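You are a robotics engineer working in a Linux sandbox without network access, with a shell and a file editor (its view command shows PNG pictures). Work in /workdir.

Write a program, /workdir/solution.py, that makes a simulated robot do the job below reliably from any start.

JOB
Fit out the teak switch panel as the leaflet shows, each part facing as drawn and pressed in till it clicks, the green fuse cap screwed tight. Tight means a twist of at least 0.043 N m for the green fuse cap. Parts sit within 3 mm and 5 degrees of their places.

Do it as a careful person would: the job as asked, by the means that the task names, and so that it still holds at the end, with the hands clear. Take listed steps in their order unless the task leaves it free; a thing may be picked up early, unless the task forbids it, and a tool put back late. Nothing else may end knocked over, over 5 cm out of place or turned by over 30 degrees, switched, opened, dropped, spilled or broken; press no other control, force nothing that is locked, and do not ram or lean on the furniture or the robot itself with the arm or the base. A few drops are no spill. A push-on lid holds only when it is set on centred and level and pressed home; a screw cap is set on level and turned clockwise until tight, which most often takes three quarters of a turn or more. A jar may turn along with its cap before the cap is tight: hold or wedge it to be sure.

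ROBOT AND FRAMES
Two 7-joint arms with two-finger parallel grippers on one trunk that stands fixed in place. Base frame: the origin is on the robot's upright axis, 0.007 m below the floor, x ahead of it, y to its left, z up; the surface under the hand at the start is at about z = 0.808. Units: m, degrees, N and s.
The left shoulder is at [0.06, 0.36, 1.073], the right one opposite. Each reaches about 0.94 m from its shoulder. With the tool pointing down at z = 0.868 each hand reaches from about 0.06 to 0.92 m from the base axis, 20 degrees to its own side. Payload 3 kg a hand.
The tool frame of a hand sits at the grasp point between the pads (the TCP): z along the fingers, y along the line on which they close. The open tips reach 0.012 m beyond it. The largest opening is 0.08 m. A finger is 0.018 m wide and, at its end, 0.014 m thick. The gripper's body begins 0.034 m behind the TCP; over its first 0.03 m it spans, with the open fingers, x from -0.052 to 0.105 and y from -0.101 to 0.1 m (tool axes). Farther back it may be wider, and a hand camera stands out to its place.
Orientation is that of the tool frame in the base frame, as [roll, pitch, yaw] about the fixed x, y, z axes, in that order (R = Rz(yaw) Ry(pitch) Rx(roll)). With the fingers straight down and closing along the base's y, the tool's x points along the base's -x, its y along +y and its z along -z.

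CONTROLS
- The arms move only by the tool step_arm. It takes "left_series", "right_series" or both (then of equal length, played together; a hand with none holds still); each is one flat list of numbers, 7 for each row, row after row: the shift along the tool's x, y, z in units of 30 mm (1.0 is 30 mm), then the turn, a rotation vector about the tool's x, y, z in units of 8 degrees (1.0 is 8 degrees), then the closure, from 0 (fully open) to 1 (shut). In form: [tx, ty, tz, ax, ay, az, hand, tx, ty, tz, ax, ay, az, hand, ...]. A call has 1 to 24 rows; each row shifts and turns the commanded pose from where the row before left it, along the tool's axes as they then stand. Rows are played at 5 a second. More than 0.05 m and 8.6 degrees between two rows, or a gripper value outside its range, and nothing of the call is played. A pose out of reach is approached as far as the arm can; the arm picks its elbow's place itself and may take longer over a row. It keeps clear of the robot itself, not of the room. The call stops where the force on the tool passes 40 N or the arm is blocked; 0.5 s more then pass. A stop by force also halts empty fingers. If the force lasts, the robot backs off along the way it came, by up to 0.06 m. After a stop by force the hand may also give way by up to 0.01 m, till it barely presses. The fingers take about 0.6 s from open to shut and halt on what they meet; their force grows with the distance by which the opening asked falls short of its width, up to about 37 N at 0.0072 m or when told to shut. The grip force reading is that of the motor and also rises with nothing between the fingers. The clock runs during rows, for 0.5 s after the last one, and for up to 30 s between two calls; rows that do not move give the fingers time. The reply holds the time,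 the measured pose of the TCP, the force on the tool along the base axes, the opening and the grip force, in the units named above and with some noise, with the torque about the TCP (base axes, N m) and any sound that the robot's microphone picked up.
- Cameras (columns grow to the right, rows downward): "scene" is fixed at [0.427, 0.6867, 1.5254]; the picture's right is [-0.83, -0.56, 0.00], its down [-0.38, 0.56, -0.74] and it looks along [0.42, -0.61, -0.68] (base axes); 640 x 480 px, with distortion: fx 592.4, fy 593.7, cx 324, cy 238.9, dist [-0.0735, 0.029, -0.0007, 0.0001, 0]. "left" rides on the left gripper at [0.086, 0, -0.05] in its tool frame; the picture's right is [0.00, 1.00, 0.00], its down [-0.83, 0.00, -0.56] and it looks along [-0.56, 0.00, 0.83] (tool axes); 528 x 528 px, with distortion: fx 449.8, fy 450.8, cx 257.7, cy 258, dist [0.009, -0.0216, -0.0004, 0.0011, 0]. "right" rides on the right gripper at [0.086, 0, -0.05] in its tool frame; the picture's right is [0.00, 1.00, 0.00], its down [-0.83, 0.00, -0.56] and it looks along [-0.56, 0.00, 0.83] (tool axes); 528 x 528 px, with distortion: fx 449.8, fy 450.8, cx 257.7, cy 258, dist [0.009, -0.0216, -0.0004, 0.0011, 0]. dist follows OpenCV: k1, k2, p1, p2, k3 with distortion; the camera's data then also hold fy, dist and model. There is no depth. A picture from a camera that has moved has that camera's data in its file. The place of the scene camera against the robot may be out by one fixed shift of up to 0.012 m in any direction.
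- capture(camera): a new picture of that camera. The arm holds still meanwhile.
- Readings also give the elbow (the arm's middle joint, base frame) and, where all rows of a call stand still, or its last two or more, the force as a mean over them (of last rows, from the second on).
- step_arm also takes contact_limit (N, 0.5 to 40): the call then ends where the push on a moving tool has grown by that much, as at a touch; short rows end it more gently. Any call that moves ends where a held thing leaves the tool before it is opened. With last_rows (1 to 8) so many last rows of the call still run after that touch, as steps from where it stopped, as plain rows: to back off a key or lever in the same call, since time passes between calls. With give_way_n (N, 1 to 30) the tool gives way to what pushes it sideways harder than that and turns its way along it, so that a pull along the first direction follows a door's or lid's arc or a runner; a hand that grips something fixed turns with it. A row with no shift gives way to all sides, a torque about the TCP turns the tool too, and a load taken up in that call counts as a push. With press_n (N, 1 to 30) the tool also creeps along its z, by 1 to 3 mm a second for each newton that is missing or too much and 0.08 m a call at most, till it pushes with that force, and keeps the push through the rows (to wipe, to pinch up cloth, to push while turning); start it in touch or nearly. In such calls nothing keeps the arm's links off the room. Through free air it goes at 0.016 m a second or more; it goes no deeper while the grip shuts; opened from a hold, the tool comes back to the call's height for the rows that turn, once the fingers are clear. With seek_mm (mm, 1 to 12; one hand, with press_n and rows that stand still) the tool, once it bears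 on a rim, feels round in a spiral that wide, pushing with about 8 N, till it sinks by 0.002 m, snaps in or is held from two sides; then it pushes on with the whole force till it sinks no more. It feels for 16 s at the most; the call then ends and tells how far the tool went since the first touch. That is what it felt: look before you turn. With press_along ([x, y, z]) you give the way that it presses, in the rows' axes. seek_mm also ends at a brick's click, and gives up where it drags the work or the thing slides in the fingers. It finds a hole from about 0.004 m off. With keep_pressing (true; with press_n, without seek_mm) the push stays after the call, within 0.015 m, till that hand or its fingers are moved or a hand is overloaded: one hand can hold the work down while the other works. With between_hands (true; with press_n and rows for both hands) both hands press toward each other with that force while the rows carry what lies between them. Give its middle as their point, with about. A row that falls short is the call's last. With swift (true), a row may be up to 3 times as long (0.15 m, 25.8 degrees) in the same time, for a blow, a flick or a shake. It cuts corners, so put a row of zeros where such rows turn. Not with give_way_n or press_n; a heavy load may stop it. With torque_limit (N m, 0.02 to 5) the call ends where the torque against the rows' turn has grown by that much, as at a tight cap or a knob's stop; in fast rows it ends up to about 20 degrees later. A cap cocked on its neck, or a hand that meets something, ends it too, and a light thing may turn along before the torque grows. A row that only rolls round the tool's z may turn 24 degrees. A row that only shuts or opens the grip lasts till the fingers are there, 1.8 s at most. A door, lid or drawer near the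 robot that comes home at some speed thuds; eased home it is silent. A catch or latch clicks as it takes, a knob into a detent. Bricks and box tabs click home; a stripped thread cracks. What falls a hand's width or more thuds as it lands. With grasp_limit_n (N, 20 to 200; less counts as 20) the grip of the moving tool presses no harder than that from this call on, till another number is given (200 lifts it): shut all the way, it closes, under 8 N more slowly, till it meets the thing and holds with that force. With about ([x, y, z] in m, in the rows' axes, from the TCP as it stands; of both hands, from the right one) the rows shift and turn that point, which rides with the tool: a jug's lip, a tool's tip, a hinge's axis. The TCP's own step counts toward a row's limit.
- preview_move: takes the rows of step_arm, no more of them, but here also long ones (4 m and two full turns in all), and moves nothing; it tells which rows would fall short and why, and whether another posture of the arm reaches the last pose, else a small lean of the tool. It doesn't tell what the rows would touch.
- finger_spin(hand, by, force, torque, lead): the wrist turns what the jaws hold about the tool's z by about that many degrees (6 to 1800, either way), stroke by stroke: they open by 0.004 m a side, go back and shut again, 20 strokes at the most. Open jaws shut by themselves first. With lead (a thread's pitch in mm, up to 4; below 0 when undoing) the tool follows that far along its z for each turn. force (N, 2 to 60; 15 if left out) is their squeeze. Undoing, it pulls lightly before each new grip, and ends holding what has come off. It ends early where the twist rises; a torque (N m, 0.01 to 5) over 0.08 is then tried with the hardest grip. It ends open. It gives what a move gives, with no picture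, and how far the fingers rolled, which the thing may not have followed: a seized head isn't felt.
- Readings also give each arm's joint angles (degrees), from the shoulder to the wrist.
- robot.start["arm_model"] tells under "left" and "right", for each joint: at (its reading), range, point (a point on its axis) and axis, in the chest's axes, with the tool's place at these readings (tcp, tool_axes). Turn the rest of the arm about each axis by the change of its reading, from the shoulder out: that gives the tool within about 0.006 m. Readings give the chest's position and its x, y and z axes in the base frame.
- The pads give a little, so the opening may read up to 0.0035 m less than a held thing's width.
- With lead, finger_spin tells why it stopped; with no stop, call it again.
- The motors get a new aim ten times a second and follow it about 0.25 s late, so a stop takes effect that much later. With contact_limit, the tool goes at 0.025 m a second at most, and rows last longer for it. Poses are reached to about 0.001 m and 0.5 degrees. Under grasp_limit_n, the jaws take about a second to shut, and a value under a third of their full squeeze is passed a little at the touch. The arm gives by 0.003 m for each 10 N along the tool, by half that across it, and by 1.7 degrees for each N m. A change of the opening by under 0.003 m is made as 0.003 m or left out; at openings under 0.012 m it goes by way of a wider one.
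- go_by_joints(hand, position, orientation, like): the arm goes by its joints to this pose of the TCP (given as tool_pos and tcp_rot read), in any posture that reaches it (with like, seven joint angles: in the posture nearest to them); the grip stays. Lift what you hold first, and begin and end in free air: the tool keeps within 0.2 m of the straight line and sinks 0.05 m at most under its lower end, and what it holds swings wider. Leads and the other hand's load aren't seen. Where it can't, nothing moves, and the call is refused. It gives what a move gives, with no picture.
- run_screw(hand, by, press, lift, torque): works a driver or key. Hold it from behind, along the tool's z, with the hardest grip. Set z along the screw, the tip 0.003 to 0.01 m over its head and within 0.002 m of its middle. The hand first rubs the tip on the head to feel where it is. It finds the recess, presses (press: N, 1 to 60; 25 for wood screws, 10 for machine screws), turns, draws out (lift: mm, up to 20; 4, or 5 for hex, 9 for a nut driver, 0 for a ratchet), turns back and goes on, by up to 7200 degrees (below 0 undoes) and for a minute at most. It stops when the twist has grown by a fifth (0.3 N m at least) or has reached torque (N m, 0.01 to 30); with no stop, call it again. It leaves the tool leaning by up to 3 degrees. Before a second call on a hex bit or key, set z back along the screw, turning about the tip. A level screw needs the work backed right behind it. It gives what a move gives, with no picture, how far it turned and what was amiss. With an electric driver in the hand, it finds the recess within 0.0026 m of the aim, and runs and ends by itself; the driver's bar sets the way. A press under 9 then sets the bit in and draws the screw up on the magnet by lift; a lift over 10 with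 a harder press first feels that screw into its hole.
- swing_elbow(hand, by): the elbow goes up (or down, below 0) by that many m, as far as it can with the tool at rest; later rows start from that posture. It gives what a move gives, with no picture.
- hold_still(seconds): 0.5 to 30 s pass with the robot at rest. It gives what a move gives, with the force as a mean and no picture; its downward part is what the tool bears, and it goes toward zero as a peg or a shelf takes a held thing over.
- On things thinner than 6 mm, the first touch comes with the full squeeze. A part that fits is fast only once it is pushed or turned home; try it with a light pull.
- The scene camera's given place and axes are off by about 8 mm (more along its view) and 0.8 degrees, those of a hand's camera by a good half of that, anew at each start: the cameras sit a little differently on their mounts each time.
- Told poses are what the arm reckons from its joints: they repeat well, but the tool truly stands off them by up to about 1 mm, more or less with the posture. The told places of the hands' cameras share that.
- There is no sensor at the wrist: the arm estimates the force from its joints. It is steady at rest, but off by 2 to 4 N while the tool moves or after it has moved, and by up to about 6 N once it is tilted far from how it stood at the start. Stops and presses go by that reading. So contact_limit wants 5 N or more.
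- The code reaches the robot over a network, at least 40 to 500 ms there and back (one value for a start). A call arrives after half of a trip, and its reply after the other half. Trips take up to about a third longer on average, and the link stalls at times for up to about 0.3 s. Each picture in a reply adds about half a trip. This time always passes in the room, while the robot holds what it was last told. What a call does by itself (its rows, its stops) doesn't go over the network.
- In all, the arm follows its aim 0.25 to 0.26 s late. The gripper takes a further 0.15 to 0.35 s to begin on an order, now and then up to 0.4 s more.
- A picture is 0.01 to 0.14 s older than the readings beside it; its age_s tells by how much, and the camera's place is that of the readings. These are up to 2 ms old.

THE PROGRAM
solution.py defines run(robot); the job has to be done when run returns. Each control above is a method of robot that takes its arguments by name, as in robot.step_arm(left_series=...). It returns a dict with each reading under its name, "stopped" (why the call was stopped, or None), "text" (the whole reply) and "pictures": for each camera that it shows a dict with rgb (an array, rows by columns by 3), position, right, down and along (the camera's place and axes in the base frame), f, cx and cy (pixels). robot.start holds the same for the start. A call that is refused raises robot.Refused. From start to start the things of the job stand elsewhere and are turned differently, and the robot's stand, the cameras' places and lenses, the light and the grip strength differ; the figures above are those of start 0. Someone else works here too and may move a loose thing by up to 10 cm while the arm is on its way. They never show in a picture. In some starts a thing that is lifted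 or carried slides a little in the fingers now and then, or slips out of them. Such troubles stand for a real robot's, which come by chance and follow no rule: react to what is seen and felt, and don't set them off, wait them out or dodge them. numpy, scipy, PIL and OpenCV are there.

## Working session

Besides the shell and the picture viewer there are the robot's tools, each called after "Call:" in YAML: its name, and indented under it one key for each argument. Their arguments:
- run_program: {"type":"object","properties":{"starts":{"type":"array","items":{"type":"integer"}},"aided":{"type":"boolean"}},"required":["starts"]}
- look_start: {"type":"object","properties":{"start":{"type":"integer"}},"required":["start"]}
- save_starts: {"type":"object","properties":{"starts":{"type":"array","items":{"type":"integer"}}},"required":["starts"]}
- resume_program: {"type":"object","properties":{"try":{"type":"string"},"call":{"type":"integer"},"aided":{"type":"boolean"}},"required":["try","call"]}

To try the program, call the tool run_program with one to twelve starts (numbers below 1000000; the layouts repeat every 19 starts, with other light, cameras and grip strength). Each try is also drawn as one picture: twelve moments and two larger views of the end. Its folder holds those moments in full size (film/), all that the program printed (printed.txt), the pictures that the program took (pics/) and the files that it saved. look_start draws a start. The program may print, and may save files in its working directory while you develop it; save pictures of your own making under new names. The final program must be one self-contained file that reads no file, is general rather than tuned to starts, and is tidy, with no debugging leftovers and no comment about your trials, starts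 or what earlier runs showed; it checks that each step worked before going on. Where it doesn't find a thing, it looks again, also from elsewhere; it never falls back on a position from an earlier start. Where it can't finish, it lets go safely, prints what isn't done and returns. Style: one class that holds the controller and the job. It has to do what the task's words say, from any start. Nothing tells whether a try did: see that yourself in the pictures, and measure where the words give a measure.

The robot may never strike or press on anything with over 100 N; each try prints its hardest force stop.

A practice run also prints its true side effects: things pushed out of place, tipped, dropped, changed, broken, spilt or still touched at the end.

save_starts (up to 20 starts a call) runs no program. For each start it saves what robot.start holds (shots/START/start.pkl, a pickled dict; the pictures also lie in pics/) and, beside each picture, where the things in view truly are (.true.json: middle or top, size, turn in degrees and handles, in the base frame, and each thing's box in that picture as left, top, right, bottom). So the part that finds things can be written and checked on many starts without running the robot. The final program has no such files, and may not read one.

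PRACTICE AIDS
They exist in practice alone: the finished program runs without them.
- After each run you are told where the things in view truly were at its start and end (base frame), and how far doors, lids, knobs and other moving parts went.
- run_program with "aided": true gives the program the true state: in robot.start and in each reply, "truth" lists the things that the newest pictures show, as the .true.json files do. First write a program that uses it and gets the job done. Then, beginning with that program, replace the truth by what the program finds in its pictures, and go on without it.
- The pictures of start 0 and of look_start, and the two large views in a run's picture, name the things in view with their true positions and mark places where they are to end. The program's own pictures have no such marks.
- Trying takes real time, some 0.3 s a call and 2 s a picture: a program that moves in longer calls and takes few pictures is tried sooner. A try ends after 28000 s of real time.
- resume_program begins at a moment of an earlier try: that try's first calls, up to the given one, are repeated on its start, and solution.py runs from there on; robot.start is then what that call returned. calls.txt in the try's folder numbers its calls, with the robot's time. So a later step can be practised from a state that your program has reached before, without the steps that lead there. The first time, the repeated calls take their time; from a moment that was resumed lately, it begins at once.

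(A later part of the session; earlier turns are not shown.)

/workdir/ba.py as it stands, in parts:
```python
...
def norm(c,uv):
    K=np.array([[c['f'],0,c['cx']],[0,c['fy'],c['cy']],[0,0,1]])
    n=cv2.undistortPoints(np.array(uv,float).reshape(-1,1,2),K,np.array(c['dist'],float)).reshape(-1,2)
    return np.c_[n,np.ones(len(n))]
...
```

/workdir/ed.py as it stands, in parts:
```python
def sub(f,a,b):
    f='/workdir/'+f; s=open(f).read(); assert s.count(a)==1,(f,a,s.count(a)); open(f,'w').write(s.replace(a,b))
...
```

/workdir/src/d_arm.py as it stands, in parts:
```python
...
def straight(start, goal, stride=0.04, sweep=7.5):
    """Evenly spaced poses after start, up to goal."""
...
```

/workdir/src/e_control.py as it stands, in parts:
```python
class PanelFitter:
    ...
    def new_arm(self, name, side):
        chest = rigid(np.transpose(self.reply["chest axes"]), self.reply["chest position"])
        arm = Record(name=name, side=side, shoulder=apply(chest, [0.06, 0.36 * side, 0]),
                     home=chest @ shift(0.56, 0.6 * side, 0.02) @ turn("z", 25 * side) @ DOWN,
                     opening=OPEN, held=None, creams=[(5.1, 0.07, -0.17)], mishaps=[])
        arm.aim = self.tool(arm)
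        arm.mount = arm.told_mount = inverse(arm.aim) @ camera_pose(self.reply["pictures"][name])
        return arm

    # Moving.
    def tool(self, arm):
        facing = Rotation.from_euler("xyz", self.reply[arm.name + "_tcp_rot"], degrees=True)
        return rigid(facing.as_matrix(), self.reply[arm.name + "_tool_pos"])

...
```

```bash
cd /workdir && cat src/g_planning.py src/d_arm.py
```

```text
    # Planning.

    def free_spots(self):
        """Bare spots of the table, the roomiest first."""
        cells = relief_cells()
        free = (self.relief[0] < 3 * MM) & (inland(cells) > 0.02) & (cells[..., 0] < 0.14)
        room = cv2.distanceTransform(free.astype(np.uint8), cv2.DIST_L2, 5) * CELL
        merit = np.minimum(room, 0.05) + 0.1 * room - 0.03 * cells[..., 0] - (room < 0.02)
        for _ in range(9):
            spot = cells.reshape(-1, 2)[merit.argmax()]
            merit[np.linalg.norm(cells - spot, axis=-1) < 0.07] -= 0.5
            yield spot

    def stations(self, part):
        """Poses in which a part can be set down for a new grip, and what each costs."""
        found = [(block.pose @ BLOCK_HOLES[part.name], 0) for block in self.loose
                 if block.name == "block" and part.name in BLOCK_HOLES]
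        for spot in self.free_spots():
            fee = 2 * (part.name == "socket guard") + 45 * max(0.12 - inland(spot), 0)
            fee += distance(self.table @ shift(*spot), part.pose)
            for rest in rests(part.name):
                if rest[2, 2] < -0.5 or part.name in NARROW + WIDE and abs(rest[2, 0]) > 0.5:
                    continue
                if part.name == "fuse cap" and rest[2, 2] > 0.1:
                    continue
                span = 360 // TURNS_ALIKE[part.name] if rest[2, 2] > 0.999 else 360
                poses = np.array([shift(*spot) @ turn("z", yaw) @ rest for yaw in range(0, span, 30)])
                points = apply_each(poses, part.form.edge[::4]) * [1, 1, 0] + [0, 0, 14.5 * MM]
                costs = nearness(self.relief, points, (HIT, HIT, HIT, 1)) + HIT * (inland(points).min(1) < 0.015) + fee
                costs += 4 * (part.name == "knob" and rest[2, 2] < 0.1)
                found += [(self.table @ pose, cost) for pose, cost in zip(poses, costs) if cost < BARRED]
        return [pose for pose, _ in found], np.array([cost for _, cost in found])

    def holdings(self, part, pose, holds, nudges=NUDGES[0]):
        """For each arm and grasp, the cost and the tool pose of the best way to hold a part at a pose."""
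        middle, corners = shift(*apply(pose, part.form.middle)), apply(pose, part.form.corners)
        ways = [(middle @ twist @ inverse(middle) @ pose @ alike, shift(y=aside), fee)
                for twist, aside, fee in nudges for alike in symmetries(part.name)]
        poses, asides, fees = map(np.array, zip(*ways))
        x, y, z = poses[:, 2, :3] @ holds[:, :3, :3].T
        way, hold = np.nonzero((z < -0.05) & (x > -0.85) & (abs(y) < (0.2 if part.name in ROUND else 0.5)))
        tools = poses[way] @ holds[hold] @ asides[way]
        openings = opening_for(tools, corners)
        costs = np.full((len(self.arms), *z.shape), np.inf)
        skin = np.vstack([part.form.edge, part.form.dot])
        spans = caught(holds, skin) if len(nudges) > 1 else np.zeros(len(holds))
        for cost, arm in zip(costs, self.arms):
            near = np.flatnonzero((openings < OPEN + 3 * MM)
                                  & (np.linalg.norm(tools[:, :3, 3] - arm.shoulder, axis=1) < REACH))
            for first in range(0, len(near), 2000):
                k = near[first:first + 2000]
                efforts = self.effort(arm, tools[k], openings[k]) + self.qualms(arm, tools[k])
                pushed = np.flatnonzero(np.isfinite(efforts) & (fees[way[k]] > 0))
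                efforts[pushed] += HIT * (caught(tools[k[pushed]], apply(pose, skin)) < 0.9 * spans[hold[k[pushed]]])
                cost[way[k], hold[k]] = efforts
        costs += fees[:, None] + 2 * (1 + z) ** 4
        best = costs.argmin(1)
        return costs.min(1), poses[best] @ holds @ asides[best]

    def plan(self, part, seat, holder=None, direct=True, slack=1.5):
        """The cheapest way to bring a part to its seat, with new grips on the way where they help.

        The result tells how the part is to be picked up, and where it is to go first.
        """
        self.map_out(part)
        holds, widths, faults = grasps(part.name)
        if holder:
            holds, widths, faults = np.r_[holds, [part.grasp]], np.r_[widths, part.width], np.r_[faults, HIT]
        elif part.name in ROUND:
            part.pose = part.pose @ turn("z", heading(part.pose[2]))
        picks, tools = self.holdings(part, part.pose, holds)
        picks += faults
        if holder:
            picks[:] = np.inf
            picks[int(holder is self.arms[1]), -1] = 0
        slant = between(-holds[:, :3, 2], UP)
        sight = between(unit(holds[:, :3, :3] @ self.arms[0].mount[:3, 3]), UP)
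        places = [self.panel.pose @ seat.place @ shift(z=seat.loose)]
        last = self.holdings(part, places[0], holds)[0] + (slant / 45) ** 2 + ((sight - 60) / 10).clip(0) ** 2
        options = last[None]
        if (picks + options).min() > 4.5 or not direct:
            for nudges, enough in zip(NUDGES[1:], (1, BARRED)):
                if not holder and picks.min() > enough:
                    picks, tools = self.holdings(part, part.pose, holds, nudges)
                    picks += 1.5 * faults
            useful = (faults < 1.3) | (picks.min(0) < picks.min() + slack) | np.isfinite(last).any(0) & (slant > 25)
            stations, fees = self.stations(part)
            places += stations
            there = np.full((len(stations), *last.shape), np.inf, np.float32)
            for costs, station in zip(there, stations):
                costs[:, useful] = self.holdings(part, station, holds[useful])[0]
            for _ in range(3):
                onward = (there + faults + options.min(0)).min((1, 2))
                options = np.r_[last[None], there + (onward + fees + 3)[:, None, None]]
        totals = picks + options
        totals[0] += 0 if direct else HIT
        if totals.min() >= HIT and slack < HIT and not holder:
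            return self.plan(part, seat, holder, direct, HIT)
        place, arm, hold = np.unravel_index(totals.argmin(), totals.shape)
        tool = self.holdings(part, places[place], holds[[hold]])[1][arm, 0]
        return Record(cost=totals.min(), part=part, arm=self.arms[arm], pick=tools[arm, hold],
                      grasp=holds[hold], width=widths[hold],
                      place=shift(z=-seat.loose * (place == 0)) @ tool @ inverse(holds[hold]), final=place == 0)

    def awkwardness(self, part, pose, nudges):
        holds, _, faults = grasps(part.name)
        return (self.holdings(part, pose, holds, nudges)[0] + faults).min()

    def obstacles(self, part, poses):
        """What it costs to slide a part over the cloth through poses."""
        points = apply_each(inverse(self.table) @ poses, part.form.edge[::3]) * [1, 1, 0] + [0, 0, 7.5 * MM]
        return nearness(self.relief, points, (HIT, 3, 1, 0)).max() + HIT * (inland(points[-1]).min() < 0.01)

    def drags(self, part):
        """The ways in which the fingertips can draw a part over the cloth."""
        top = [*apply(part.pose, part.form.middle)[:2], apply(part.pose, part.form.corners)[:, 2].max()]
        tips = shift(*top) @ fingertips(range(0, 360, 15), 50)
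        for toward, length in itertools.product(range(0, 360, 15), (0.02, 0.04, 0.07)):
            way = np.array([shift(*turn("z", toward)[:3, 0] * gone) for gone in np.linspace(0, length, 10)])
            fee = self.obstacles(part, way[2:] @ part.pose) + 10 * length
            for arm in self.arms if fee < HIT else ():
                costs = np.max([self.effort(arm, step @ tips, np.zeros(len(tips))) for step in way[::3]], axis=0)
                costs += fee + self.qualms(arm, tips) + 1 + tips[:, 2, 2]
                yield Record(cost=costs.min(), arm=arm, tool=tips[costs.argmin()], motion=way[-1])

    def plan_drag(self, part, stuck):
        """The drag that makes a part easiest to pinch, if any pays. Only a stuck part need not have a flat top."""
        flat = part.name in NARROW + WIDE or part.name == "knob" and abs(part.pose[2, 2]) > 0.99
        if not (stuck or flat and abs(part.pose[2, :3]).max() > 0.98) or self.on_panel(part):
            return None
        self.map_out(part)
        best = None
        for nudges, worst in zip(NUDGES, (12, BARRED)):
            bar = min(self.awkwardness(part, part.pose, nudges), worst) - 4
            if best or bar < 0:
                break
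            for drag in self.drags(part):
                if drag.cost < bar:
                    drag.cost += self.awkwardness(part, drag.motion @ part.pose, nudges)
                if drag.cost < bar:
                    best, bar = drag, drag.cost
        return best

    def plan_rake(self, part, frame):
        """How a cover frame can be laid round a part and pulled toward the robot."""
        holds, widths, faults = grasps(frame.name)
        self.map_out(frame)
        picks, tools = self.holdings(frame, frame.pose, holds)
        self.map_out(frame, part)
        x, y, _ = apply(inverse(self.table) @ part.pose, part.form.middle)
        best = Record(cost=HIT)
        for yaw, length in itertools.product(range(-150, -29, 10), (0.06, 0.1)):
            centred = self.table @ shift(x, y) @ turn("z", yaw)
            inside = apply(inverse(centred) @ part.pose, part.form.corners)
            way = np.array([centred @ shift(y=inside[:, 1].max() - 0.086 - gone) for gone in np.linspace(0, length, 7)])
            fee = self.obstacles(frame, way) + HIT * (abs(inside[:, 0]).max() > 0.021) + 1 / length
            if fee < best.cost:
                costs, starts = self.holdings(frame, way[0], holds)
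                motion = way[-1] @ inverse(way[0])
                costs += [self.effort(arm, motion @ start, widths + PLAY) for arm, start in zip(self.arms, starts)]
                costs += picks + faults + fee
                arm, hold = np.unravel_index(costs.argmin(), costs.shape)
                if costs.min() < best.cost:
                    best = Record(cost=costs.min(), part=frame, arm=self.arms[arm], pick=tools[arm, hold],
                                  grasp=holds[hold], width=widths[hold], motion=motion,
                                  place=starts[arm, hold] @ inverse(holds[hold]))
        return best

# The arms and hands.

DOWN = np.diag([-1.0, 1.0, -1.0, 1.0])
UP = np.array([0, 0, 1])
OPEN = 0.08
REACH = 0.95
TWIST = 0.065
ATTEMPTS = 12
PLAY = 9 * MM
# How the closing fingers may turn a part and push it aside, and what that costs:
# not at all, on the level, or tipping it.
NUDGES = ([(np.eye(4), 0, 0)],
          [(turn("z", twist), aside * MM, 2 * abs(twist) ** 0.5 + abs(aside) / 2)
           for twist in (0, -15, 15, -30, 30) for aside in (0, -6, 6, -12, 12)],
          [(lean(tip, toward) @ turn("z", twist), 0, (tip + abs(twist)) / 4)
           for tip in (15, 35) for toward in range(0, 360, 60) for twist in (-25, 0, 25)])
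PAD_MIDDLE, PAD_HALF = np.array([0, 2.5]) * MM, np.array([6.5, 7]) * MM
UPPER_ARM, FOREARM, FOREARM_CRANK, WRIST_OFFSET, TOOL_LENGTH = 0.3266, 0.3928, 0.2116, 0.088, 0.207
FINGER = shape(prism("black", rectangle(19, 15.5, 0, 7.6), -8, 12.3),
               prism("white", rectangle(21, 22, 0, 16), -40, -8), step=10)


def lattice(xs, ys, zs):
    return np.array(list(itertools.product(xs, ys, zs))) * MM


def girdle(width, thickness, z, count):
    """Points round a finger, so many to a side."""
    corners = lifted(rectangle(width, thickness, 0, thickness / 2), z)
    return np.linspace(corners, np.roll(corners, 1, 0), count, endpoint=False).reshape(-1, 3)


FINGER_POINTS = np.vstack([lattice((-7, 0, 7), (0, 5, 10), [12]),
                           *(girdle(18, 14, z, 4) for z in (9, 4, -1)),
                           girdle(19, 16, -6, 4), girdle(20, 19, -11, 4), girdle(21, 23, -17, 3),
                           girdle(21, 26, -24, 2), girdle(21, 26, -33, 2)])
BODY_POINTS = np.vstack([lattice((-19, 0, 19), np.linspace(-101, 101, 13), [-34]),
                         lattice((-22, 22), np.linspace(-102, 102, 12), [-46]),
                         lattice((-26, 26), np.linspace(-103, 103, 11), [-60]),
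                         lattice((-32, 32), np.linspace(-104, 104, 11), (-85, -105)),
                         lattice((-18, 18), (-95, -70, 70, 95), [-130]),
                         lattice([96], (-14, 0, 14), [-44]),
                         lattice((86, 102), (-14, 0, 14), [-51]),
                         lattice((77, 108), (-14, 0, 14), [-59]),
                         lattice((92, 110), (-14, 0, 14), [-78]),
                         lattice((45, 62), [0], [-70]),
                         lattice((-52.5, -38), (-17, 0, 17), (-45, -63, -81)),
                         *(lifted(circle(96), z)[::2] for z in (-115, -150, -185, -220))])
BALL_POINTS = 0.055 * unit(lattice((-1, 0, 1), (-1, 0, 1), (-1.5, -0.3)))
MARGINS = np.array([1.2, 3, 7, 14]) * MM
BARRED, HIT = 20, 500
NEARNESS_COSTS = {"fingers": (HIT, 0.6, 0.2, 0), "body": (HIT, HIT, 2, 0.5), "wrist": (HIT, HIT, BARRED, 2),
                  "load": (HIT, BARRED, 5, 1)}


def posture(arm, poses):
    """How the arm stands, elbow up, at each tool pose, and how near to its limits that is."""
    z = poses[:, :3, 2]
    flange = poses[:, :3, 3] - TOOL_LENGTH * z
    back = arm.shoulder - flange + [0, 0, 0.05]
    for _ in range(7):
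        side = across(back, z)
        wrist = flange + WRIST_OFFSET * side
        length = np.linalg.norm(arm.shoulder - wrist, axis=1, keepdims=True)
        line = (arm.shoulder - wrist) / length
        cosine = (FOREARM ** 2 + length ** 2 - UPPER_ARM ** 2) / (2 * FOREARM * length)
        rise = np.arccos(np.clip(cosine, -1, 1)) + FOREARM_CRANK
        back = np.cos(rise) * line + np.sin(rise) * across(np.array([0, 0, 1]), line)
    spare = UPPER_ARM + FOREARM - length[:, 0]
    bend = between(-back, z)
    roll = between(across(z, back), across(line, back))
    spin = (arm.side * heading(np.einsum("nk,nkj->jn", side, poses[:, :3, :2])) + 225) % 360 - 180
    leeway = np.array([(spare - 0.005) / 0.025, (bend - 12) / 20, (150 - roll) / 50, (158 - abs(spin)) / 30])
    return Record(leeway=leeway, spin=spin, wrist=wrist, hinge=np.cross(side, z))


def lean_and_yaw(pose):
    z = pose[:3, 2]
    swing = lean(between(z, np.array([0, 0, -1])), heading(z))
    return rotvec(swing[:3, :3]), heading(-(swing.T @ pose)[:, 0])


def straight(start, goal, stride=0.04, sweep=7.5):
    """Evenly spaced poses after start, up to goal."""
    count = int(max(distance(start, goal) / stride, angle(start, goal) / sweep)) + 1
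    spin = rotvec(start[:3, :3].T @ goal[:3, :3])
    way = goal[:3, 3] - start[:3, 3]
    return [shift(*way * t) @ start @ nudge(np.r_[0, 0, 0, spin * t])
            for t in np.arange(1, count + 1) / count]


def through(stops):
    """Closely spaced poses along stops that are given as position, lean and yaw, with a pause at each."""
    places = [stops[0]]
    for start, goal in zip(stops, stops[1:]):
        way = goal - start
        turned = np.hypot(np.degrees(np.linalg.norm(way[3:6])), way[6])
        count = int(max(np.linalg.norm(way[:3]) / 0.025, turned / 7)) + 1
        if abs(way).max() > 1e-6 or goal is stops[-1]:
            places += [*np.linspace(start, goal, 2 * count + 1), goal]
    return np.array([nudge(place[:6]) @ turn("z", place[6]) @ DOWN for place in places])


def rows(poses, opening):
    """The series for step_arm that leads from the first pose through the others."""
    steps = [inverse(start) @ goal for start, goal in zip(poses, poses[1:])]
    return np.ravel([[*step[:3, 3] / 0.03, *np.degrees(rotvec(step[:3, :3])) / 8, 1 - opening / OPEN]
                     for step in steps]).tolist()


# The opening and the height at which fingertips press a part that is not pressed at its highest point.
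PRESS_SPOTS = {"regulator": (14, 11), "bell push": (20, 11), "cover frame": (50, 9.8)}

# Where the left hand's camera is aimed on the table, and the tool's yaw and lean; the right hand mirrors it.
OUTLOOKS = (np.array([(0.07, 0.29, -170, 32), (0.07, 0.27, -70, 12), (-0.07, 0.05, -30, -5),
                      (0.15, 0.3, 0, 0), (0.05, 0.33, 60, 5), (-0.04, 0.3, 0, -15)]),
            np.array([(-0.1, 0.22, 70, 0), (-0.1, 0.03, -90, 0), (-0.07, 0.08, -170, 50),
                      (0.11, 0.03, -100, 5), (0.06, 0.07, 0, 12), (0.17, 0.25, 50, 20)]))


def grips(name):
    """Where a part can be pinched: the axis of closing, the size and middle of that box, and a cost."""
    if name == "cover frame":
        return [("x", (60, 16, 9.8), (0, y, 4.9), abs(y) / 50) for y in range(-90, 91, 15)]
    if name == "socket guard":
        return [("x", (11.2, 21.2, 13), (0, 0, 8.7), 0), ("y", (11.2, 21.2, 13), (0, 0, 8.7), 0.3),
                ("y", (22, 32, 2), (0, 0, 1), 3)]
    if name == "knob":
        return [("x", (26, 0, 15.5), (0, 0, 8), 0)]
    if name == "fuse cap":
        return [("x", (18, 0, 15.5), (0, 0, 8), 0), ("z", (4, 4, 23.4), (0, 0, 4.1), 4)]
    width, top = 45 if name in WIDE else 22, min(SHAPES[name].high[2] / MM, 14)
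    return [("x", (45, width, 11), (0, 0, 5.5), 0), ("y", (45, width, 11), (0, 0, 5.5), 0.3),
            ("x", (38, width - 4, 22), (0, 0, -11), 1), ("z", (38, width - 4, 22 + top), (0, 0, top / 2 - 11), 3)]


@functools.cache
def grasps(name):
    """Tool poses in a part's frame, with the width of each and a cost that grows as the pads touch less."""
    closing = {"x": turn("z", 90) @ DOWN, "y": DOWN, "z": turn("x", 90)}
    shifts, bites = np.arange(-7, 8, 3.5), (4.5, 7, 9, 11.5, 14, 17.5, 22)
    if name == "fuse cap":
        shifts, bites = np.arange(-9, 10, 1.5), np.arange(4.5, 16, 1.25)
    found = []
    for axis, size, middle, cost in grips(name):
        width = size["xyz".index(axis)] * MM
        box = lattice(*(m + s * np.linspace(-0.47, 0.47, 1 if a == axis else 21)
                        for a, m, s in zip("xyz", middle, size)))
        fingers = finger_points(np.array([width + 3 * MM]))[0]
        flips = (0, 180) if TURNS_ALIKE[name] == 1 or axis == "z" else (0,)
        pitches = range(0, 360 // TURNS_ALIKE[name], 10) if axis == "z" else (*range(0, 360, 10), -55, -35, 35, 55)
        options = []
        for pitch, flip, x, bite in itertools.product(pitches, flips, shifts, bites):
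            centred = shift(*np.array(middle) * MM) @ closing[axis] @ turn("y", pitch) @ turn("z", flip)
            nearest = apply(inverse(centred), box)[:, 2].min()
            grasp = centred @ shift(x * MM, 0, nearest + (bite - 12) * MM)
            touch = apply(inverse(grasp), box)[:, ::2] - PAD_MIDDLE
            touch = touch[(abs(touch) < PAD_HALF).all(1)]
            if len(touch) and all(depth(hull, apply(grasp, fingers)).min() > 0.5 * MM for hull in SHAPES[name].hulls):
                options.append((grasp, np.linalg.norm(touch.std(0)), np.linalg.norm(touch.mean(0)) + abs(x) * MM / 3))
        broadest = max(breadth for _, breadth, _ in options)
        found += [(grasp, width, cost + (broadest / breadth) ** 2 - 1 + 80 * off)
                  for grasp, breadth, off in options if breadth > 0.36 * broadest]
    return [np.array(column) for column in zip(*found)]


def opening_for(tools, corners):
    """How far the fingers have to open to pass a part's corners."""
    closing = tools[..., :3, 1]
    sideways = closing @ corners.T - (closing * tools[..., :3, 3]).sum(-1, keepdims=True)
    return 2 * abs(sideways).max(-1) + PLAY


def caught(tools, points):
    """How wide a stretch of a part's points lies in the way of the closing fingers."""
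    x, y, z = np.moveaxis(apply_each(np.linalg.inv(tools), points), -1, 0)
    swept = (abs(x) < 9 * MM) & (z < 11 * MM)
    return y.max(1, where=swept, initial=0) - y.min(1, where=swept, initial=0)


def fingertips(yaws, steepest):
    """Tool poses in which the fingertips rest on the origin from above."""
    return np.array([shift(z=4 * MM) @ turn("z", yaw) @ DOWN @ turn("y", pitch)
                     @ shift(5 * MM * np.sign(pitch), 0, -8 * MM)
                     for yaw in yaws for pitch in range(-steepest, steepest + 1, 10)])


def finger_points(openings):
    one = FINGER_POINTS + openings[:, None, None] * [0, 0.5, 0]
    return np.concatenate([one, one * [1, -1, 1]], 1)


# Reliefs: maps of how high things stand, in the table's frame, one for each of the margins.

CELL, CORNER, CELLS = 1.5 * MM, np.array([-0.3, -0.54]), (440, 720)


@functools.cache
def relief_cells():
    return (np.moveaxis(np.indices(CELLS), 0, -1) + 0.5) * CELL + CORNER


def raise_relief(relief, form, pose):
    corners = apply(pose, form.corners)[:, :2] - CORNER
    low, high = (np.clip(c / CELL, 0, CELLS).astype(int) for c in (corners.min(0) - 0.025, corners.max(0) + 0.025))
    window = np.s_[low[0]:high[0], low[1]:high[1]]
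    cells = relief_cells()[window]
    for hull in form.hulls:
        planes = hull @ inverse(pose)
        up = np.where(abs(planes[:, 2]) < 1e-6, 1e-6, planes[:, 2])
        outside = cells @ planes[:, :2].T + planes[:, 3]
        for layer, margin in zip(relief, MARGINS):
            heights = (margin - outside) / up
            top, bottom = heights[..., up > 0].min(-1), heights[..., up < 0].max(-1)
            layer[window] = np.maximum(layer[window], np.where(top > bottom, top, -1))


def inland(points):
    """How far points lie inside the table's edge."""
    return (TABLE_HALF - abs(points[..., :2] - TABLE_MIDDLE)).min(-1)


@functools.cache
def room_relief():
    """The table with the leaflet, the wall behind it and the cabinet on its right."""
    cells = relief_cells()
    relief = np.full((len(MARGINS), *CELLS), -0.05, np.float32)
    for layer, margin in zip(relief, MARGINS):
        layer[inland(cells) > -margin] = margin
        layer[cells[..., 1] < margin - 0.44] = margin + 0.095
        layer[cells[..., 0] > 0.278 - margin] = 1
        layer[(cells[..., 0] > 0.23) & (abs(cells[..., 1]) < 0.21 + margin)] = 0.3
    raise_relief(relief, LEAFLET, LEAFLET_PLACE)
    return relief


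def nearness(relief, points, costs):
    """For each set of points, the cost of the smallest margin that it fails to keep."""
    i, j = (np.clip((points[..., k] - CORNER[k]) / CELL, 0, CELLS[k] - 1).astype(np.int32) for k in (0, 1))
    total, close = np.zeros(len(points)), np.arange(len(points))
    for layer, cost in zip(relief[::-1], costs[::-1]):
        close = close[(layer[i[close], j[close]] > points[close, :, 2]).any(1)]
        total[close] = cost
    return total
```

```bash
cd /workdir && cat dev.py ed.py t_plan.py devtail.py build.py; cat t_far.py
```

```text
import glob,pickle,time,json,sys
_src=''.join(open(f).read() for f in sorted(glob.glob('/workdir/src/*.py'))); open('/tmp/all.py','w').write(_src); exec(compile(_src,'/tmp/all.py','exec'))
from mont import mont
np.set_printoptions(precision=3,suppress=True,linewidth=170)
def draw(view,things,im=None,others=(),s=1):
    if im is None: im=cv2.resize((255*(np.clip(view.rgb[...,::-1],0,255)/255)**.8).astype(np.uint8),None,fx=s,fy=s,interpolation=cv2.INTER_CUBIC)
    for form,pose in things:
        i,p,px,n=visible_edges(form,pose,view,others)
        for a in (px+.5)*s-.5: cv2.circle(im,tuple((a*16).round().astype(int)),8,(255,0,255),-1,cv2.LINE_AA,4)
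    return im
def flip(im): return im[::-1,::-1].copy()
def campose(c):
    U,_,V=np.linalg.svd(np.array([c['right'],c['down'],c['along']]).T)
    return rigid(U@V,c['position'])
def mkview(c,mount):
    return Record(tones=None,close=False,hand=c['hand'],tool=c['T'],pose=c['T']@mount,rgb=cv2.GaussianBlur(c['rgb'].astype(np.float32),(0,0),.7),fx=c['f'],fy=c['fy'],cx=c['cx'],cy=c['cy'],dist=c['dist'],fingers=[(FINGER,c['T']@turn('z',a)@shift(y=c['opening']/2)) for a in (0,180)])
NAMES={'pilot lamp module':'pilot lamp','fuse holder module':'fuse holder','white switch module':'switch','fan regulator module':'regulator','red main switch module':'main switch','grey blank module':'blank','socket module':'socket','blue bell push module':'bell push','blue cover frame':'cover frame','green fuse cap':'fuse cap','black regulator knob':'knob','yellow socket guard':'socket guard'}
def truepose(t):
    n=NAMES[t['name']]
    return n,shift(*t['centre'])@turn('z',t['yaw']+90)@turn('x',-t.get('tilt',0))@shift(*-SHAPES[n].middle)
def load(n):
    S=pickle.load(open(f'/workdir/sur/{n}.pkl','rb')); cal=pickle.load(open('/workdir/cal.pkl','rb'))[n]
    V=[mkview(c,cal[c['hand']][0]) for c in S]
    tr={(t['name'],tuple(t['centre'])):t for c in S for t in c['truth'] or []}
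    return V,cal,list(tr.values())
def crop(v,things,c,half=60,s=3,text='',others=()):
    px,ins=project(v,np.array(c)[None]); u,w=px[0].round().astype(int)
    im=draw(v,things,s=s,others=others); im=cv2.copyMakeBorder(im,*[half*s]*4,cv2.BORDER_CONSTANT)
    im=flip(im[w*s:(w+2*half)*s,u*s:(u+2*half)*s])
    cv2.putText(im,text,(3,14),0,.5,(0,255,255),1); return im
def sees(v,c,m=45):
    px,ins=project(v,np.array(c)[None]); return ins[0] and (px[0]>m).all() and px[0,0]<528-m and px[0,1]<380
def ortho(V,P,z,xr=(-.22,.36),yr=(-.5,.5),step=.0016):
    g=ground_grid(P@shift(z=z),xr,yr,step); st=[]
    for v in V:
        px,ins=project(v,g); ins&=~((px[...,1]>370)&(abs(px[...,0]-264)>130))
        c=sample(v.rgb,px); c[~ins]=np.nan; st.append(c)
    import warnings; warnings.simplefilter('ignore')
    im=np.nan_to_num(np.nanmedian(st,0))[...,::-1].astype(np.uint8)
    for x in np.arange(-.2,.36,.1): im[int((x-xr[0])/step),::4]=(0,255,0)
    for y in np.arange(-.4,.41,.1): im[::4,int((y-yr[0])/step)]=(0,255,0)
    return flip(im)
def ray(v,u,w):
    d=cv2.undistortPoints(np.array([[[u,w]]],float),np.array([[v.fx,0,v.cx],[0,v.fy,v.cy],[0,0,1]]),np.array(v.dist,float))[0,0]
    return v.pose[:3,:3]@np.r_[d,1]
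def tune(make,dims,cases,steps=(1,.5,.25),freedom=(2,2,2,1,1,2)):
    dims=list(dims)
    def sc(d,keep=False):
        f=make(*d); r=[fit(f,c[0],c[1],list(freedom),c[2],reaches=(1.2,)) for c in cases]
        if keep:
            for c,x in zip(cases,r): c[0]=x.pose
        return np.mean([x.support for x in r])
    for st in steps:
        best=sc(dims,True)
        for i in range(len(dims)):
            for sg in (1,-1):
                while 1:
                    d=list(dims); d[i]+=sg*st; s=sc(d)
                    if s<=best: break
                    best,dims=s,d
        print(np.round(dims,2),round(best,3))
    return dims
def room(P):
    G=P@shift(z=-PANEL_HEIGHT)
    return G,[(PANEL,P),(LEAFLET,G@shift(.132,0,.005)@turn('y',-70))]
def tone(v,G,fixed):
    g=ground_grid(G,(-.135,.26),(-.385,.385),.005).reshape(-1,3)
    px,ins=project(v,g); ins[ins]=~hidden(g[ins]+[0,0,.001],v.pose[:3,3],fixed+v.fingers)
    v.tones=tones_of(v.rgb)-cream_of(v.rgb,px[ins])[0]; v.tones[(v.rgb.max(-1) > 248) & (v.rgb.min(-1) > 200), 1:] = PAINTS['white'][1:3]
def reload(run,call):
    """J, arm, view of a saved look"""
    d=pickle.load(open(f'/workdir/runs/{run}/v{call:04d}.pkl','rb')); st=d['state']
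    J=PanelFitter.__new__(PanelFitter); J.seats=list(seats()); J.sounds=''; J.chance=np.random.default_rng(0); J.balks=0
    fat=lambda x: Record(**x,views=[],form=SHAPES[x['name']])
    J.loose=[fat(x) for x in st['loose']]; J.fitted=[fat(x) for x in st['fitted']]
    J.arms=[Record(**dict(a,held=a['held'] and fat(a['held']))) for a in st['arms']]
    J.panel=None
    if st['panel'] is not None: J.set_room(st['table'] @ shift(z=PANEL_HEIGHT) if 'table' in st else st['panel']); J.panel.pose = st['panel']; J.map_out()
    arm=[a for a in J.arms if a.name==d['hand']][0]; v=d['view']
    if not hasattr(arm,'creams'):
        for f in sorted(glob.glob(f'/workdir/runs/{run}/v*.pkl'))[11:23]:
            e=pickle.load(open(f,'rb'))
            if e['hand']==arm.name: arm.creams=getattr(arm,'creams',[])+[a['light'] for a in e['state']['arms'] if a['name']==arm.name]
    C=v['tool']@arm.told_mount
    pic=dict(rgb=cv2.imdecode(d['jpg'],1),position=C[:3,3],right=C[:3,0],down=C[:3,1],along=C[:3,2],f=v['fx'],fy=v['fy'],cx=v['cx'],cy=v['cy'],dist=v['dist'])
    J.robot=Record(capture=lambda camera:{'text':'','pictures':{camera:pic}}); J.reply={arm.name+'_opening':d['opening']}
    g=cv2.GaussianBlur; cv2.GaussianBlur=lambda a,*k:a
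    try: view=J.look(arm)
    finally: cv2.GaussianBlur=g
    return J,arm,view
def paints_seen(form,pose,view,others=()):
    pts,nor=apply(pose,form.dot),form.dot_normal@pose[:3,:3].T; eye=view.pose[:3,3]
    px,ins=project(view,pts); idx=np.flatnonzero(ins&((unit(eye-pts)*nor).sum(1)>.15)); idx=idx[~hidden(pts[idx],eye,[(form,pose),*view.fingers,*others])]
    if not len(idx): return
    t=sample(view.tones,px[idx]); m=shaded(form.dot_paint,nor)[idx]
    key=np.c_[form.dot_paint[idx],(nor[idx]*2).round()]
    for k in np.unique(key,axis=0):
        g=(key==k).all(1)
        if g.sum()>2: print('   ',list(PAINTS)[int(k[0])],k[1:],g.sum(),np.median(t[g],0).round(2),m[g][0][:3].round(2),evidence(t[g],m[g]).mean().round(2))
def restate(run,seat):
    st=pickle.load(open(f'/workdir/runs/{run}/s{seat:02d}.pkl','rb'))
    J=PanelFitter.__new__(PanelFitter); J.sounds=''; J.chance=np.random.default_rng(0); J.balks=0
    fat=lambda x: Record(**x,form=SHAPES[x['name']])
    J.loose=[fat(x) for x in st['loose']]; J.fitted=[fat(x) for x in st['fitted']]
    J.arms=[Record(**dict(a,held=a['held'] and fat(a['held']))) for a in st['arms']]
    J.set_room(st['table'] @ shift(z=PANEL_HEIGHT)); J.panel.pose = st['panel']; J.map_out()
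    return J
def sub(f,a,b):
    f='/workdir/'+f; s=open(f).read(); assert s.count(a)==1,(f,a,s.count(a)); open(f,'w').write(s.replace(a,b))
def redef(f,name,text):
    """replace a def (top level or method) by text"""
    import re
    f='/workdir/'+f; s=open(f).read()
    m=re.search(r'^( *)def %s\(.*?(?=\n+^(?:\1)?\S|\n*\Z)'%name,s,re.S|re.M); assert m,(f,name)
    open(f,'w').write(s[:m.start()]+text.strip('\n')+s[m.end():])
from dev import *
F=pickle.load(open('found2.pkl','rb')); R=pickle.load(open('refined.pkl','rb')); CAL=pickle.load(open('cal.pkl','rb'))
def mkjob(n):
    J=PanelFitter(Record(start=pickle.load(open(f'shots/{n}/start.pkl','rb'))))
    J.set_room(CAL[n]['right'][1])
    J.loose=[Record(name=k,form=SHAPES[k],pose=p) for k,p in F[n]]
    return J
def tl(T): return '%.0f%s'%(between(T[:3,2],np.array([0,0,-1])),'v' if T[2,0]<-.1 else '')
def go(n):
    J=mkjob(n); t=time.time(); o=[]
    for seat in SEATS:
        C=[p for p in J.loose if p.name==seat.name]
        if not C: o.append('NO '+seat.name); continue
        goal=J.panel.pose@seat.place
        C.sort(key=lambda p:p.pose[0,3]); r=None
        for p in C:
            q=J.plan(p,seat)
            if r is None or q.cost<r.cost: r=q
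            if r.cost<8: break
        p=r.part; p0=p.pose; s=f'{seat.name[:6]} {r.cost:.0f}'+('!!!' if r.cost>14 else '')
        for k in range(4):
            if r.cost>100: break
            s+=f' {r.arm.name[0]}{r.width*1000:.0f}/{opening_for(r.pick,apply(p.pose,p.form.corners))*1000:.0f}:{tl(r.pick)}>{tl(r.place@r.grasp)}'
            if r.final: break
            p.pose=r.place; r=J.plan(p,seat)
        if len(sys.argv)>1 or '!!!' in s: o.append(s+(' at %s'%(apply(inverse(J.table),p0[:3,3])[:2]*1000).round() if '!!!' in s else ''))
        J.loose=[x for x in J.loose if x is not p]; p.pose=goal; J.fitted.append(p)
    return f'{n} {time.time()-t:.0f}s: '+' | '.join(o)
if __name__=='__main__':
    from multiprocessing import Pool
    cv2.setNumThreads(1); ns=list(map(int,sys.argv[1:])) or range(19)
    print('\n'.join(Pool(2).map(go,ns,1)))


# ---------------------------------------------------------------- development only
import re, pickle, time, traceback, os
np.set_printoptions(precision=1, suppress=True, linewidth=200)
_L = open('log.txt', 'w'); _S = Record(calls=0, depth=0, pics=0)
def log(*a):
    print(' ' * _S.depth + ' '.join(str(x) for x in a), file=_L, flush=True)
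def _tl(T): return '%.0f%s' % (between(T[:3, 2], -UP), 'v' if T[2, 0] < -.1 else '')
def _mm(J, T): return (apply(inverse(J.table), T[:3, 3]) / MM).round(1)
class _Robot:
    def __init__(s, r): s.r = r; s.start = s.last = r.start; s.Refused = r.Refused
    def __getattr__(s, k):
        def f(**kw):
            _S.calls += 1
            try: r = getattr(s.r, k)(**kw)
            except s.Refused as e: log('#%d' % _S.calls, k, 'REFUSED', str(e)[:150]); raise
            h = 'left' if 'left_series' in kw or kw.get('hand') == 'left' else 'right'
            if r.get('truth'): _S.truth = r['truth']
            if k == 'preview_move' and 'short' in r['text']: log('#%d' % _S.calls, r['text'][:30], '...', r['text'][-150:])
            if k in ('swing_elbow', 'go_by_joints'): log('#%d' % _S.calls, k, h[0], np.round(s.last[h + '_joint angles']), np.round(r[h + '_joint angles']), 'moved %.1f' % (np.linalg.norm(np.subtract(r[h + '_tool_pos'], s.last[h + '_tool_pos'])) / MM), r['stopped'] or '')
            if 'left_force' in r: s.last = r
            if k not in ('capture', 'preview_move', 'swing_elbow', 'go_by_joints'):
                extra = [l for l in r['text'].split('\n') if l and not l.startswith(('left', 'right', 'chest', 'clock', 'stops so'))]
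                opt = {a: b for a, b in kw.items() if 'series' not in a and a != 'press_along'}
                F = np.array(r[h + '_force'])
                if opt or r['stopped'] or np.linalg.norm(F) > 7 or any('heard' in l for l in extra):
                    log('#%d' % _S.calls, k if k != 'step_arm' else '', h[0], 'CL' if list(opt) == ['contact_limit'] else opt or '', np.array(r[h + '_tool_pos']) / MM, 'F', F, 'op %.1f' % (r[h + '_opening'] / MM), re.sub(r'stopped in row (\d+) \(\w+ hand\): the force on the tool changed by as much.*got', r'TOUCH\1', ' '.join(extra))[:400])
            return r
        return f
def _overlay(view, things, name):
    im = cv2.resize((255 * (np.clip(view.rgb[..., ::-1], 0, 255) / 255) ** .8).astype(np.uint8), None, fx=1.5, fy=1.5, interpolation=cv2.INTER_CUBIC)
    for form, pose, others in things:
        for a in (visible_edges(form, pose, view, others)[2] + .5) * 1.5 - .5:
            cv2.circle(im, tuple((a * 16).round().astype(int)), 10, (255, 0, 255), -1, cv2.LINE_AA, 4)
    cv2.imwrite('o%04d_%s.jpg' % (_S.calls, name), im[::-1, ::-1])
def _wrap(name, before=None, after=None):
    inner = getattr(PanelFitter, name)
    def outer(J, *a, **k):
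        memo = before(J, *a) if before else None
        _S.depth += 1
        try:
            r = inner(J, *a, **k)
        except RuntimeError as e:
            _S.depth -= 1
            if not hasattr(e, 'told'): e.told = 1; log('!!', name, '#%d' % _S.calls, e, *(['\n joints', J.reply['left_joint angles'], J.reply['right_joint angles']] if 'arm' in str(e) else [])); print('!!', name, '#%d' % _S.calls, str(e)[:70])
            raise
        _S.depth -= 1
        if after: after(J, r, memo, *a)
        return r
    setattr(PanelFitter, name, outer)
_fit = fit
def fit(*a, **k):
    _S.fit = _fit(*a, **k); return _S.fit
def _state(J):
    slim = lambda p: {k: v for k, v in vars(p).items() if k not in ('views', 'form')}
    return dict(panel=J.panel and J.panel.pose, table=J.table, loose=[slim(p) for p in J.loose], fitted=[slim(p) for p in J.fitted],
                arms=[dict(vars(a), held=a.held and slim(a.held)) for a in J.arms])
def _restore(J, st):
    fat = lambda d: Record(**d, form=SHAPES[d['name']])
    J.loose = [fat(d) for d in st['loose']]; J.fitted = [fat(d) for d in st['fitted']]
    J.arms = [Record(**dict(a, held=a['held'] and fat(a['held']))) for a in st['arms']]
    J.set_room(st['table'] @ shift(z=PANEL_HEIGHT) if 'table' in st else st['panel']); J.panel.pose = st['panel']; J.map_out()
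def _looked(J, v, m, arm):
    d = {k: x for k, x in vars(v).items() if k not in ('rgb', 'tones', 'fingers')}
    pickle.dump(dict(view=d, opening=J.reply[arm.name + '_opening'], hand=arm.name, state=_state(J), jpg=cv2.imencode('.jpg', v.rgb.round().astype(np.uint8), [1, 97])[1], truth=getattr(_S, 'truth', None)), open('v%04d.pkl' % _S.calls, 'wb'))
_wrap('look', None, _looked)
def _fill(J, seat):
    log('== seat', len(J.fitted), seat.name, '#%d' % _S.calls, 'cpu %.0f' % time.process_time())
    pickle.dump(dict(_state(J), call=_S.calls), open('s%02d.pkl' % len(J.fitted), 'wb'))
_wrap('fill', _fill)
_wrap('survey', lambda J: [(p.name, p.pose) for p in J.loose], lambda J, r, m, *a: log('survey: missing', dict(J.amiss()), '; '.join('%s %.0f,%.0f,%.0f up%.1f r%.2f' % (p.name[:8], *_mm(J, p.pose), p.pose[2, 2], rating(p)) for p in J.loose if rating(p) < 1.55 or m and not any(n == p.name and distance(q, p.pose) < .004 for n, q in m)), '#%d cpu %.0f' % (_S.calls, time.process_time())))
_wrap('pick', lambda J, p: log('pick', '#%d' % _S.calls, p.arm.name, p.part.name, _mm(J, p.part.pose), 'cost %.1f w %.0f/%.0f' % (p.cost, p.width / MM, opening_for(p.pick, apply(p.part.pose, p.part.form.corners)) / MM), _tl(p.pick), '>', _tl(p.place @ p.grasp), 'final' if getattr(p, 'final', 0) else _mm(J, p.place), 'tcp', p.grasp[:3, 3] / MM))
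def _err(p):
    T = [t for t in getattr(_S, 'truth', []) if p.name.split()[-1] in t['name']]
    if not T: return ''
    c = apply(p.pose, p.form.middle); t = min(T, key=lambda t: np.linalg.norm(c - t['centre']))
    e = (c - t['centre']) / MM; d = between(p.pose[:3, 2], UP) - t.get('tilt', 0)
    return 'ERR %s tilt %.0f' % (e, d) if np.linalg.norm(e) > 2.3 or abs(d) > 2.5 else ''
def _rev(J, r, m, view, part):
    log('review', '#%d' % _S.calls, part.name, departure(part.pose, m, shift(*m[:3, 3])), 'sup %.2f col %.2f' % ((s := examine(part.name, part.pose, [view], J.things(part), [.3] * 6, [1])).support, s.colour), _err(part))
    _overlay(view, [(part.form, part.pose, J.things(part))], 'review')
_wrap('review', lambda J, v, p: p.pose, _rev)
def _hold(J, r, m, arm, view, *a):
    p = arm.held
    log('hold' if r else 'SLID', '#%d' % _S.calls, departure(inverse(p.grasp), inverse(m), np.eye(4)), 'sup %.2f' % p.support, 'op %.1f' % (J.reply[arm.name + '_opening'] / MM), _err(p))
    _overlay(view, [(p.form, p.pose, [])], 'hold')
_wrap('check_hold', lambda J, arm, *a: arm.held.grasp, _hold)
def _sight(J, r, m, view, host, *c):
    log('sight', getattr(host, 'name', 'panel'), departure(r, host.pose, host.pose).round(2).tolist(), 'sup %.2f' % _S.fit.support)
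    _overlay(view, [(assembly(len(J.fitted)) if host is J.panel else host.form, r, J.things(host, *J.fitted) + [(p.form, p.pose) for p in c])] + [(p.form, p.pose, []) for p in c], 'sight')
_wrap('sight', None, _sight)
def _seated(J, r, m, view, part, place, *a):
    log('seated', '#%d' % _S.calls, departure(part.pose, place, place))
    _overlay(view, [(part.form, part.pose, J.things(part))], 'seated')
_wrap('check_seated', None, _seated)
_wrap('steer', None, lambda J, r, m, arm, goal, *a: log('steer', '#%d' % _S.calls, goal[:3, 3] / MM, departure(J.tool(arm), goal, shift(*goal[:3, 3])).round(2).tolist()))
_wrap('put_down', lambda J, arm, place: log('put', '#%d' % _S.calls, _mm(J, place), 'up %.1f' % place[2, 2], _tl(place @ arm.held.grasp)))
_wrap('insert', lambda J, arm, place, *a: log('insert', '#%d' % _S.calls, _tl(place @ arm.held.grasp)), lambda J, r, *a: r or log('MISS'))
_wrap('press', lambda J, *a: log('press', '#%d' % _S.calls))
for _n in ('drag', 'rake', 'carry', 'bring', 'free_hands', 'screw', 'set_aside', 'withdraw'): _wrap(_n)
_wrap('inspect')
_print = print
def print(*a, **k):
    if not str(a[0]).startswith('Trouble'): _print(*a, **k)
def run(robot):
    robot = _Robot(robot)
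    if RESUME:
        st = pickle.loads(RESUME); _S.calls = st['call']
        PanelFitter.new_arm = PanelFitter.get_ready = lambda *a: None
        J = PanelFitter(robot); _restore(J, st)
    else:
        J = PanelFitter(robot)
    try:
        (globals().get('experiment') or PanelFitter.work)(J)
    except RuntimeError as e:
        print('ended:', str(e)[:50])
    except Exception:
        print(traceback.format_exc()[-700:])
    pickle.dump(dict(_state(J), call=_S.calls), open('s99.pkl', 'wb'))
    print('fitted', len(J.fitted), 'calls', _S.calls, 'cpu %.0f' % time.process_time())
"""build.py [final | RUN SEAT [experiment.py]]"""
import glob,sys
s=''.join(open(f).read() for f in sorted(glob.glob('/workdir/src/*.py')))
a=sys.argv[1:]
if a!=['final']:
    s+=open('/workdir/devtail.py').read()
    s+='RESUME = %r\n'%(open(glob.glob(f'/workdir/runs/{a[0]}/**/s{int(a[1]):02d}.pkl',recursive=True)[0],'rb').read() if len(a)>1 else None)
    if len(a) in (1,3): s+=open(a[-1]).read()
    if len(a)>1:
        import pickle; print('resume at call',pickle.load(open(glob.glob(f'/workdir/runs/{a[0]}/**/s{int(a[1]):02d}.pkl',recursive=True)[0],'rb'))['call'])
import os; os.chdir('/tmp'); exec(compile(s,'solution.py','exec'),{}); open('/workdir/solution.py','w').write(s)
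from t_plan import *
def go(n):
    J=mkjob(n); o=[]
    for seat in SEATS:
        C=sorted([p for p in J.loose if p.name==seat.name],key=lambda p:p.pose[0,3]-p.pose[2,2]); p=C[0]
        for q in [p]+[q for q in J.loose if seat is SEATS[13] and J.far_off(q) and q.name in SMALL]:
            t=time.time(); d=J.plan_drag(q)
            if d: o.append('%s %s %.1f drag %.1f %s %s %.0fs'%(q.name,(apply(inverse(J.table),q.pose[:3,3])[:2]*1000).round(),J.awkwardness(q,q.pose,NUDGES[0]),d.cost,tl(d.tool),(d.motion[:2,3]/MM).round(),time.time()-t))
            elif q is not p:
                o.append('%s plan %.1f'%(q.name,J.plan(q,J.seat_for(q),direct=False).cost))
                r=min((J.plan_rake(q,f) for f in J.loose if f.name=='cover frame'),key=lambda r:r.cost)
                if r.cost<HIT: o.append('rake %.1f %s %s %s'%(r.cost,r.grasp[:3,3]/MM,tl(r.pick),r.motion[:2,3]/MM))
                J.loose=[x for x in J.loose if x is not q]+[Record(**vars(q)|dict(pose=J.table@shift(-.05,.25,.008)))]
            elif J.awkwardness(q,q.pose,NUDGES[0])>5: o.append('%s %.1f'%(q.name,J.awkwardness(q,q.pose,NUDGES[0])))
        J.loose=[x for x in J.loose if x is not p]; p.pose=J.panel.pose@seat.place; J.fitted.append(p)
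    return f'{n}: '+' | '.join(o)
if __name__=='__main__':
    from multiprocessing import Pool
    cv2.setNumThreads(1); print('\n'.join(Pool(2).map(go,list(map(int,sys.argv[1:])) or range(19),1)))
```

```bash
cd /workdir && python - <<'E'
from ed import *
sub('src/e_control.py','''                return
            arm.aim = self.tool(arm)
            poses = straight(arm.aim, goal)
''','''                return
            if np.linalg.norm(self.reply[arm.name + "_force"]) > 9:
                break
            arm.aim = self.tool(arm)
            poses = straight(arm.aim, goal)
''')
E
grep -h -B1 -A3 "has left the fingers" runs/0{2[4-9],32}_*/log.txt | cut -c1-330 | head -90; ls runs | wc -l; head -5 runs/034_start58/calls.txt
```

```text
   #502  r  [ 756.2 -182.   868.6] F [ 0.4  1.2 -1.1] op 33.1 stopped in row 4 (right hand): the held thing left the tool; the commanded pose is now the measured one
  !! pick #502 the main switch has left the fingers
  #521 swing_elbow r [ 44.  28. -37.  95.  19.  58.  66.] [ 37.  26. -29.  95.  14.  57.  68.] moved 0.2 
 survey: missing {} main swi 9,-210,22 up1.0 r1.57 #545 cpu 224
  pick #545 right main switch [   9.  -209.8   22.4] cost 0.7 w 45/54 10 > 10 final tcp [-0.6  0.   8.7]
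--
   #640  l  [857.4 247.9 848.5] F [ 1.7  0.7 -3.4] op 25.6 stopped in row 8 (left hand): the held thing left the tool; the commanded pose is now the measured one
  !! carry #640 the switch has left the fingers
  #650 swing_elbow l [ -25.   23.   32.  108.  -31.   24. -143.] [ -11.   20.   17.  109.  -19.   22. -151.] moved 0.7 
 survey: missing {} switch 162,277,18 up-0.0 r1.88 #686 cpu 205
  pick #686 left switch [162.4 277.2  18.3] cost 15.6 w 36/45 29v > 50v [ -72.8 -280.6   11. ] tcp [10.4 -8.8 -4. ]
--
   #718  r  [ 737.7 -239.   889.9] F [-0.3  0.7 -0.5] op 34.2 stopped in row 12 (right hand): the held thing left the tool; the commanded pose is now the measured one
  !! carry #718 the switch has left the fingers
  #754 swing_elbow l [ 33.  35. -36.  84.  22.  66.  -8.] [ 26.  33. -27.  84.  16.  65.  -5.] moved 0.4 
  #758 swing_elbow l [ 45.  18. -36. 110.  13.  49.  52.] [ 45.  18. -36. 110.  13.  49.  52.] moved 0.2 
 survey: missing {} switch 37,-218,11 up0.1 r1.96 #762 cpu 245
--
   #344  l  [647.8 285.4 862.1] F [-0.2 -0.2 -1.8] op 0.0 stopped in row 1 (left hand): the held thing left the tool; the commanded pose is now the measured one
  !! carry #344 the switch has left the fingers
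  #384 swing_elbow r [ 45.  11. -38. 116.   8.  49.  65.] [ 45.  11. -38. 116.   8.  49.  65.] moved 0.2 
  #388 swing_elbow r [ 36.   9. -34. 109.   6.  77.   4.] [ 36.   9. -34. 109.   6.  77.   4.] moved 0.1 
 survey: missing {} switch -64,315,11 up0.1 r1.95 #389 cpu 187
--
   #524  l  [809.4 183.4 929.7] F [1.3 0.2 0.1] op 0.0 stopped in row 13 (left hand): the held thing left the tool; the commanded pose is now the measured one
  !! carry #524 the blank has left the fingers
 survey: missing {} blank 155,233,11 up-0.0 r1.72 #568 cpu 231
  pick #568 left blank [155.3 233.4  11.3] cost 15.8 w 45/65 32v > 60 [ 14.3 254.2  22. ] tcp [ 0.  14.3  9.7]
   review #572 blank [ 0.2 -3.1  0.2  0.5 -0.1  0.8] sup 0.66 col 0.26 
--
   #939  r  [678.2 248.9 910.2] F [-1.5 -2.6  1.2] op 14.0 stopped in row 5 (right hand): the held thing left the tool; the commanded pose is now the measured one
  !! carry #939 the bell push has left the fingers
 survey: missing {} bell pus 20,271,22 up1.0 r1.94 #982 cpu 409
  pick #982 left bell push [ 19.8 270.6  21.9] cost 0.4 w 45/54 1 > 0 final tcp [0.  0.  8.7]
   review #985 bell push [ 0.4 -0.9 -0.6 -0.3  0.2 -0. ] sup 0.63 col 0.90 
--
   #1044  r  [ 791.4 -277.4  902. ] F [1.  0.  0.3] op 30.2 stopped in row 5 (right hand): the held thing left the tool; the commanded pose is now the measured one
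  !! carry #1044 the cover frame has left the fingers
  #1083 swing_elbow l [ 44.  32. -36.  89.  20.  60.  67.] [ 37.  30. -28.  89.  14.  59.  70.] moved 0.9 
 survey: missing {} cover fr 58,-224,-1 up1.0 r2.28 #1087 cpu 423
  pick #1087 right cover frame [  57.5 -224.    -0.7] cost 3.6 w 60/69 10 > 10 final tcp [  0.  -13.1  15.6]
--
   #439  r  [721.4 -28.8 892.1] F [1.  1.1 0. ] op 0.0 stopped in row 10 (right hand): the held thing left the tool; the commanded pose is now the measured one
  !! carry #439 the main switch has left the fingers
 survey: missing {} main swi -24,-68,68 up1.0 r1.73; fuse cap 72,-188,8 up-0.0 r2.06 #519 cpu 239
  pick #519 left main switch [-23.7 -67.8  68.1] cost 0.2 w 45/54 0 > 0 final tcp [0.  0.  8.7]
   review #524 main switch [ 0.  -0.3 -0.   0.   0.4  0.2] sup 0.63 col 0.87 
--
   hold #888 [ 0.   0.2  0.   0.1 -0.1 -0.1] sup 0.72 op 30.7 
   !! check_hold #891 the socket guard has left the fingers
   #898  r CL [ 719.  -211.   833.8] F [2.5 0.5 0.2] op 21.1 
   #899  r CL [ 719.1 -211.2  821. ] F [3.3 0.4 0.8] op 21.1 TOUCH7
  #940 swing_elbow l [ 41.  30. -38.  95.  21.  58.  56.] [ 34.  28. -30.  95.  15.  56.  59.] moved 0.1 
--
   #794  r  [ 810.  -287.5  896.7] F [-0.1 -1.  -0.4] op 0.0 stopped in row 7 (right hand): the held thing left the tool; the commanded pose is now the measured one
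  !! carry #794 the socket guard has left the fingers
 survey: missing {} socket g 71,-295,10 up-0.3 r1.74 #837 cpu 286
  pick #837 right socket guard [  70.8 -294.7   10.5] cost 14.3 w 21/41 20 > 48v [ -70.6 -284.3    7.3] tcp [-10.3   0.   12.2]
   review #841 socket guard [ 0.4  0.9 -0.8  0.   0.6 -0. ] sup 0.60 col 0.58 
--
   #150  r  [ 749.5 -198.3  872.5] F [-1.2  0.3 -0.8] op 0.0 stopped in row 19 (right hand): the held thing left the tool; the commanded pose is now the measured one
  !! carry #150 the fuse holder has left the fingers
  #159 swing_elbow r [ -42.   27.   51.  108.  -44.   28. -135.] [ -22.   20.   28.  110.  -24.   23. -149.] moved 0.3 
  #183 swing_elbow l [ 33.  12. -36. 121.  12.  35. -79.] [ 33.  12. -36. 121.  12.  35. -79.] moved 0.1 
  #190 swing_elbow l [ 35.  30. -38.  93.  20.  64.  -4.] [ 28.  28. -29.  93.  15.  62.  -1.] moved 0.4 
118
1 3.1 s step_arm
2 3.2 s preview_move
3 5.3 s step_arm
4 5.4 s capture
5 6.6 s preview_move
```

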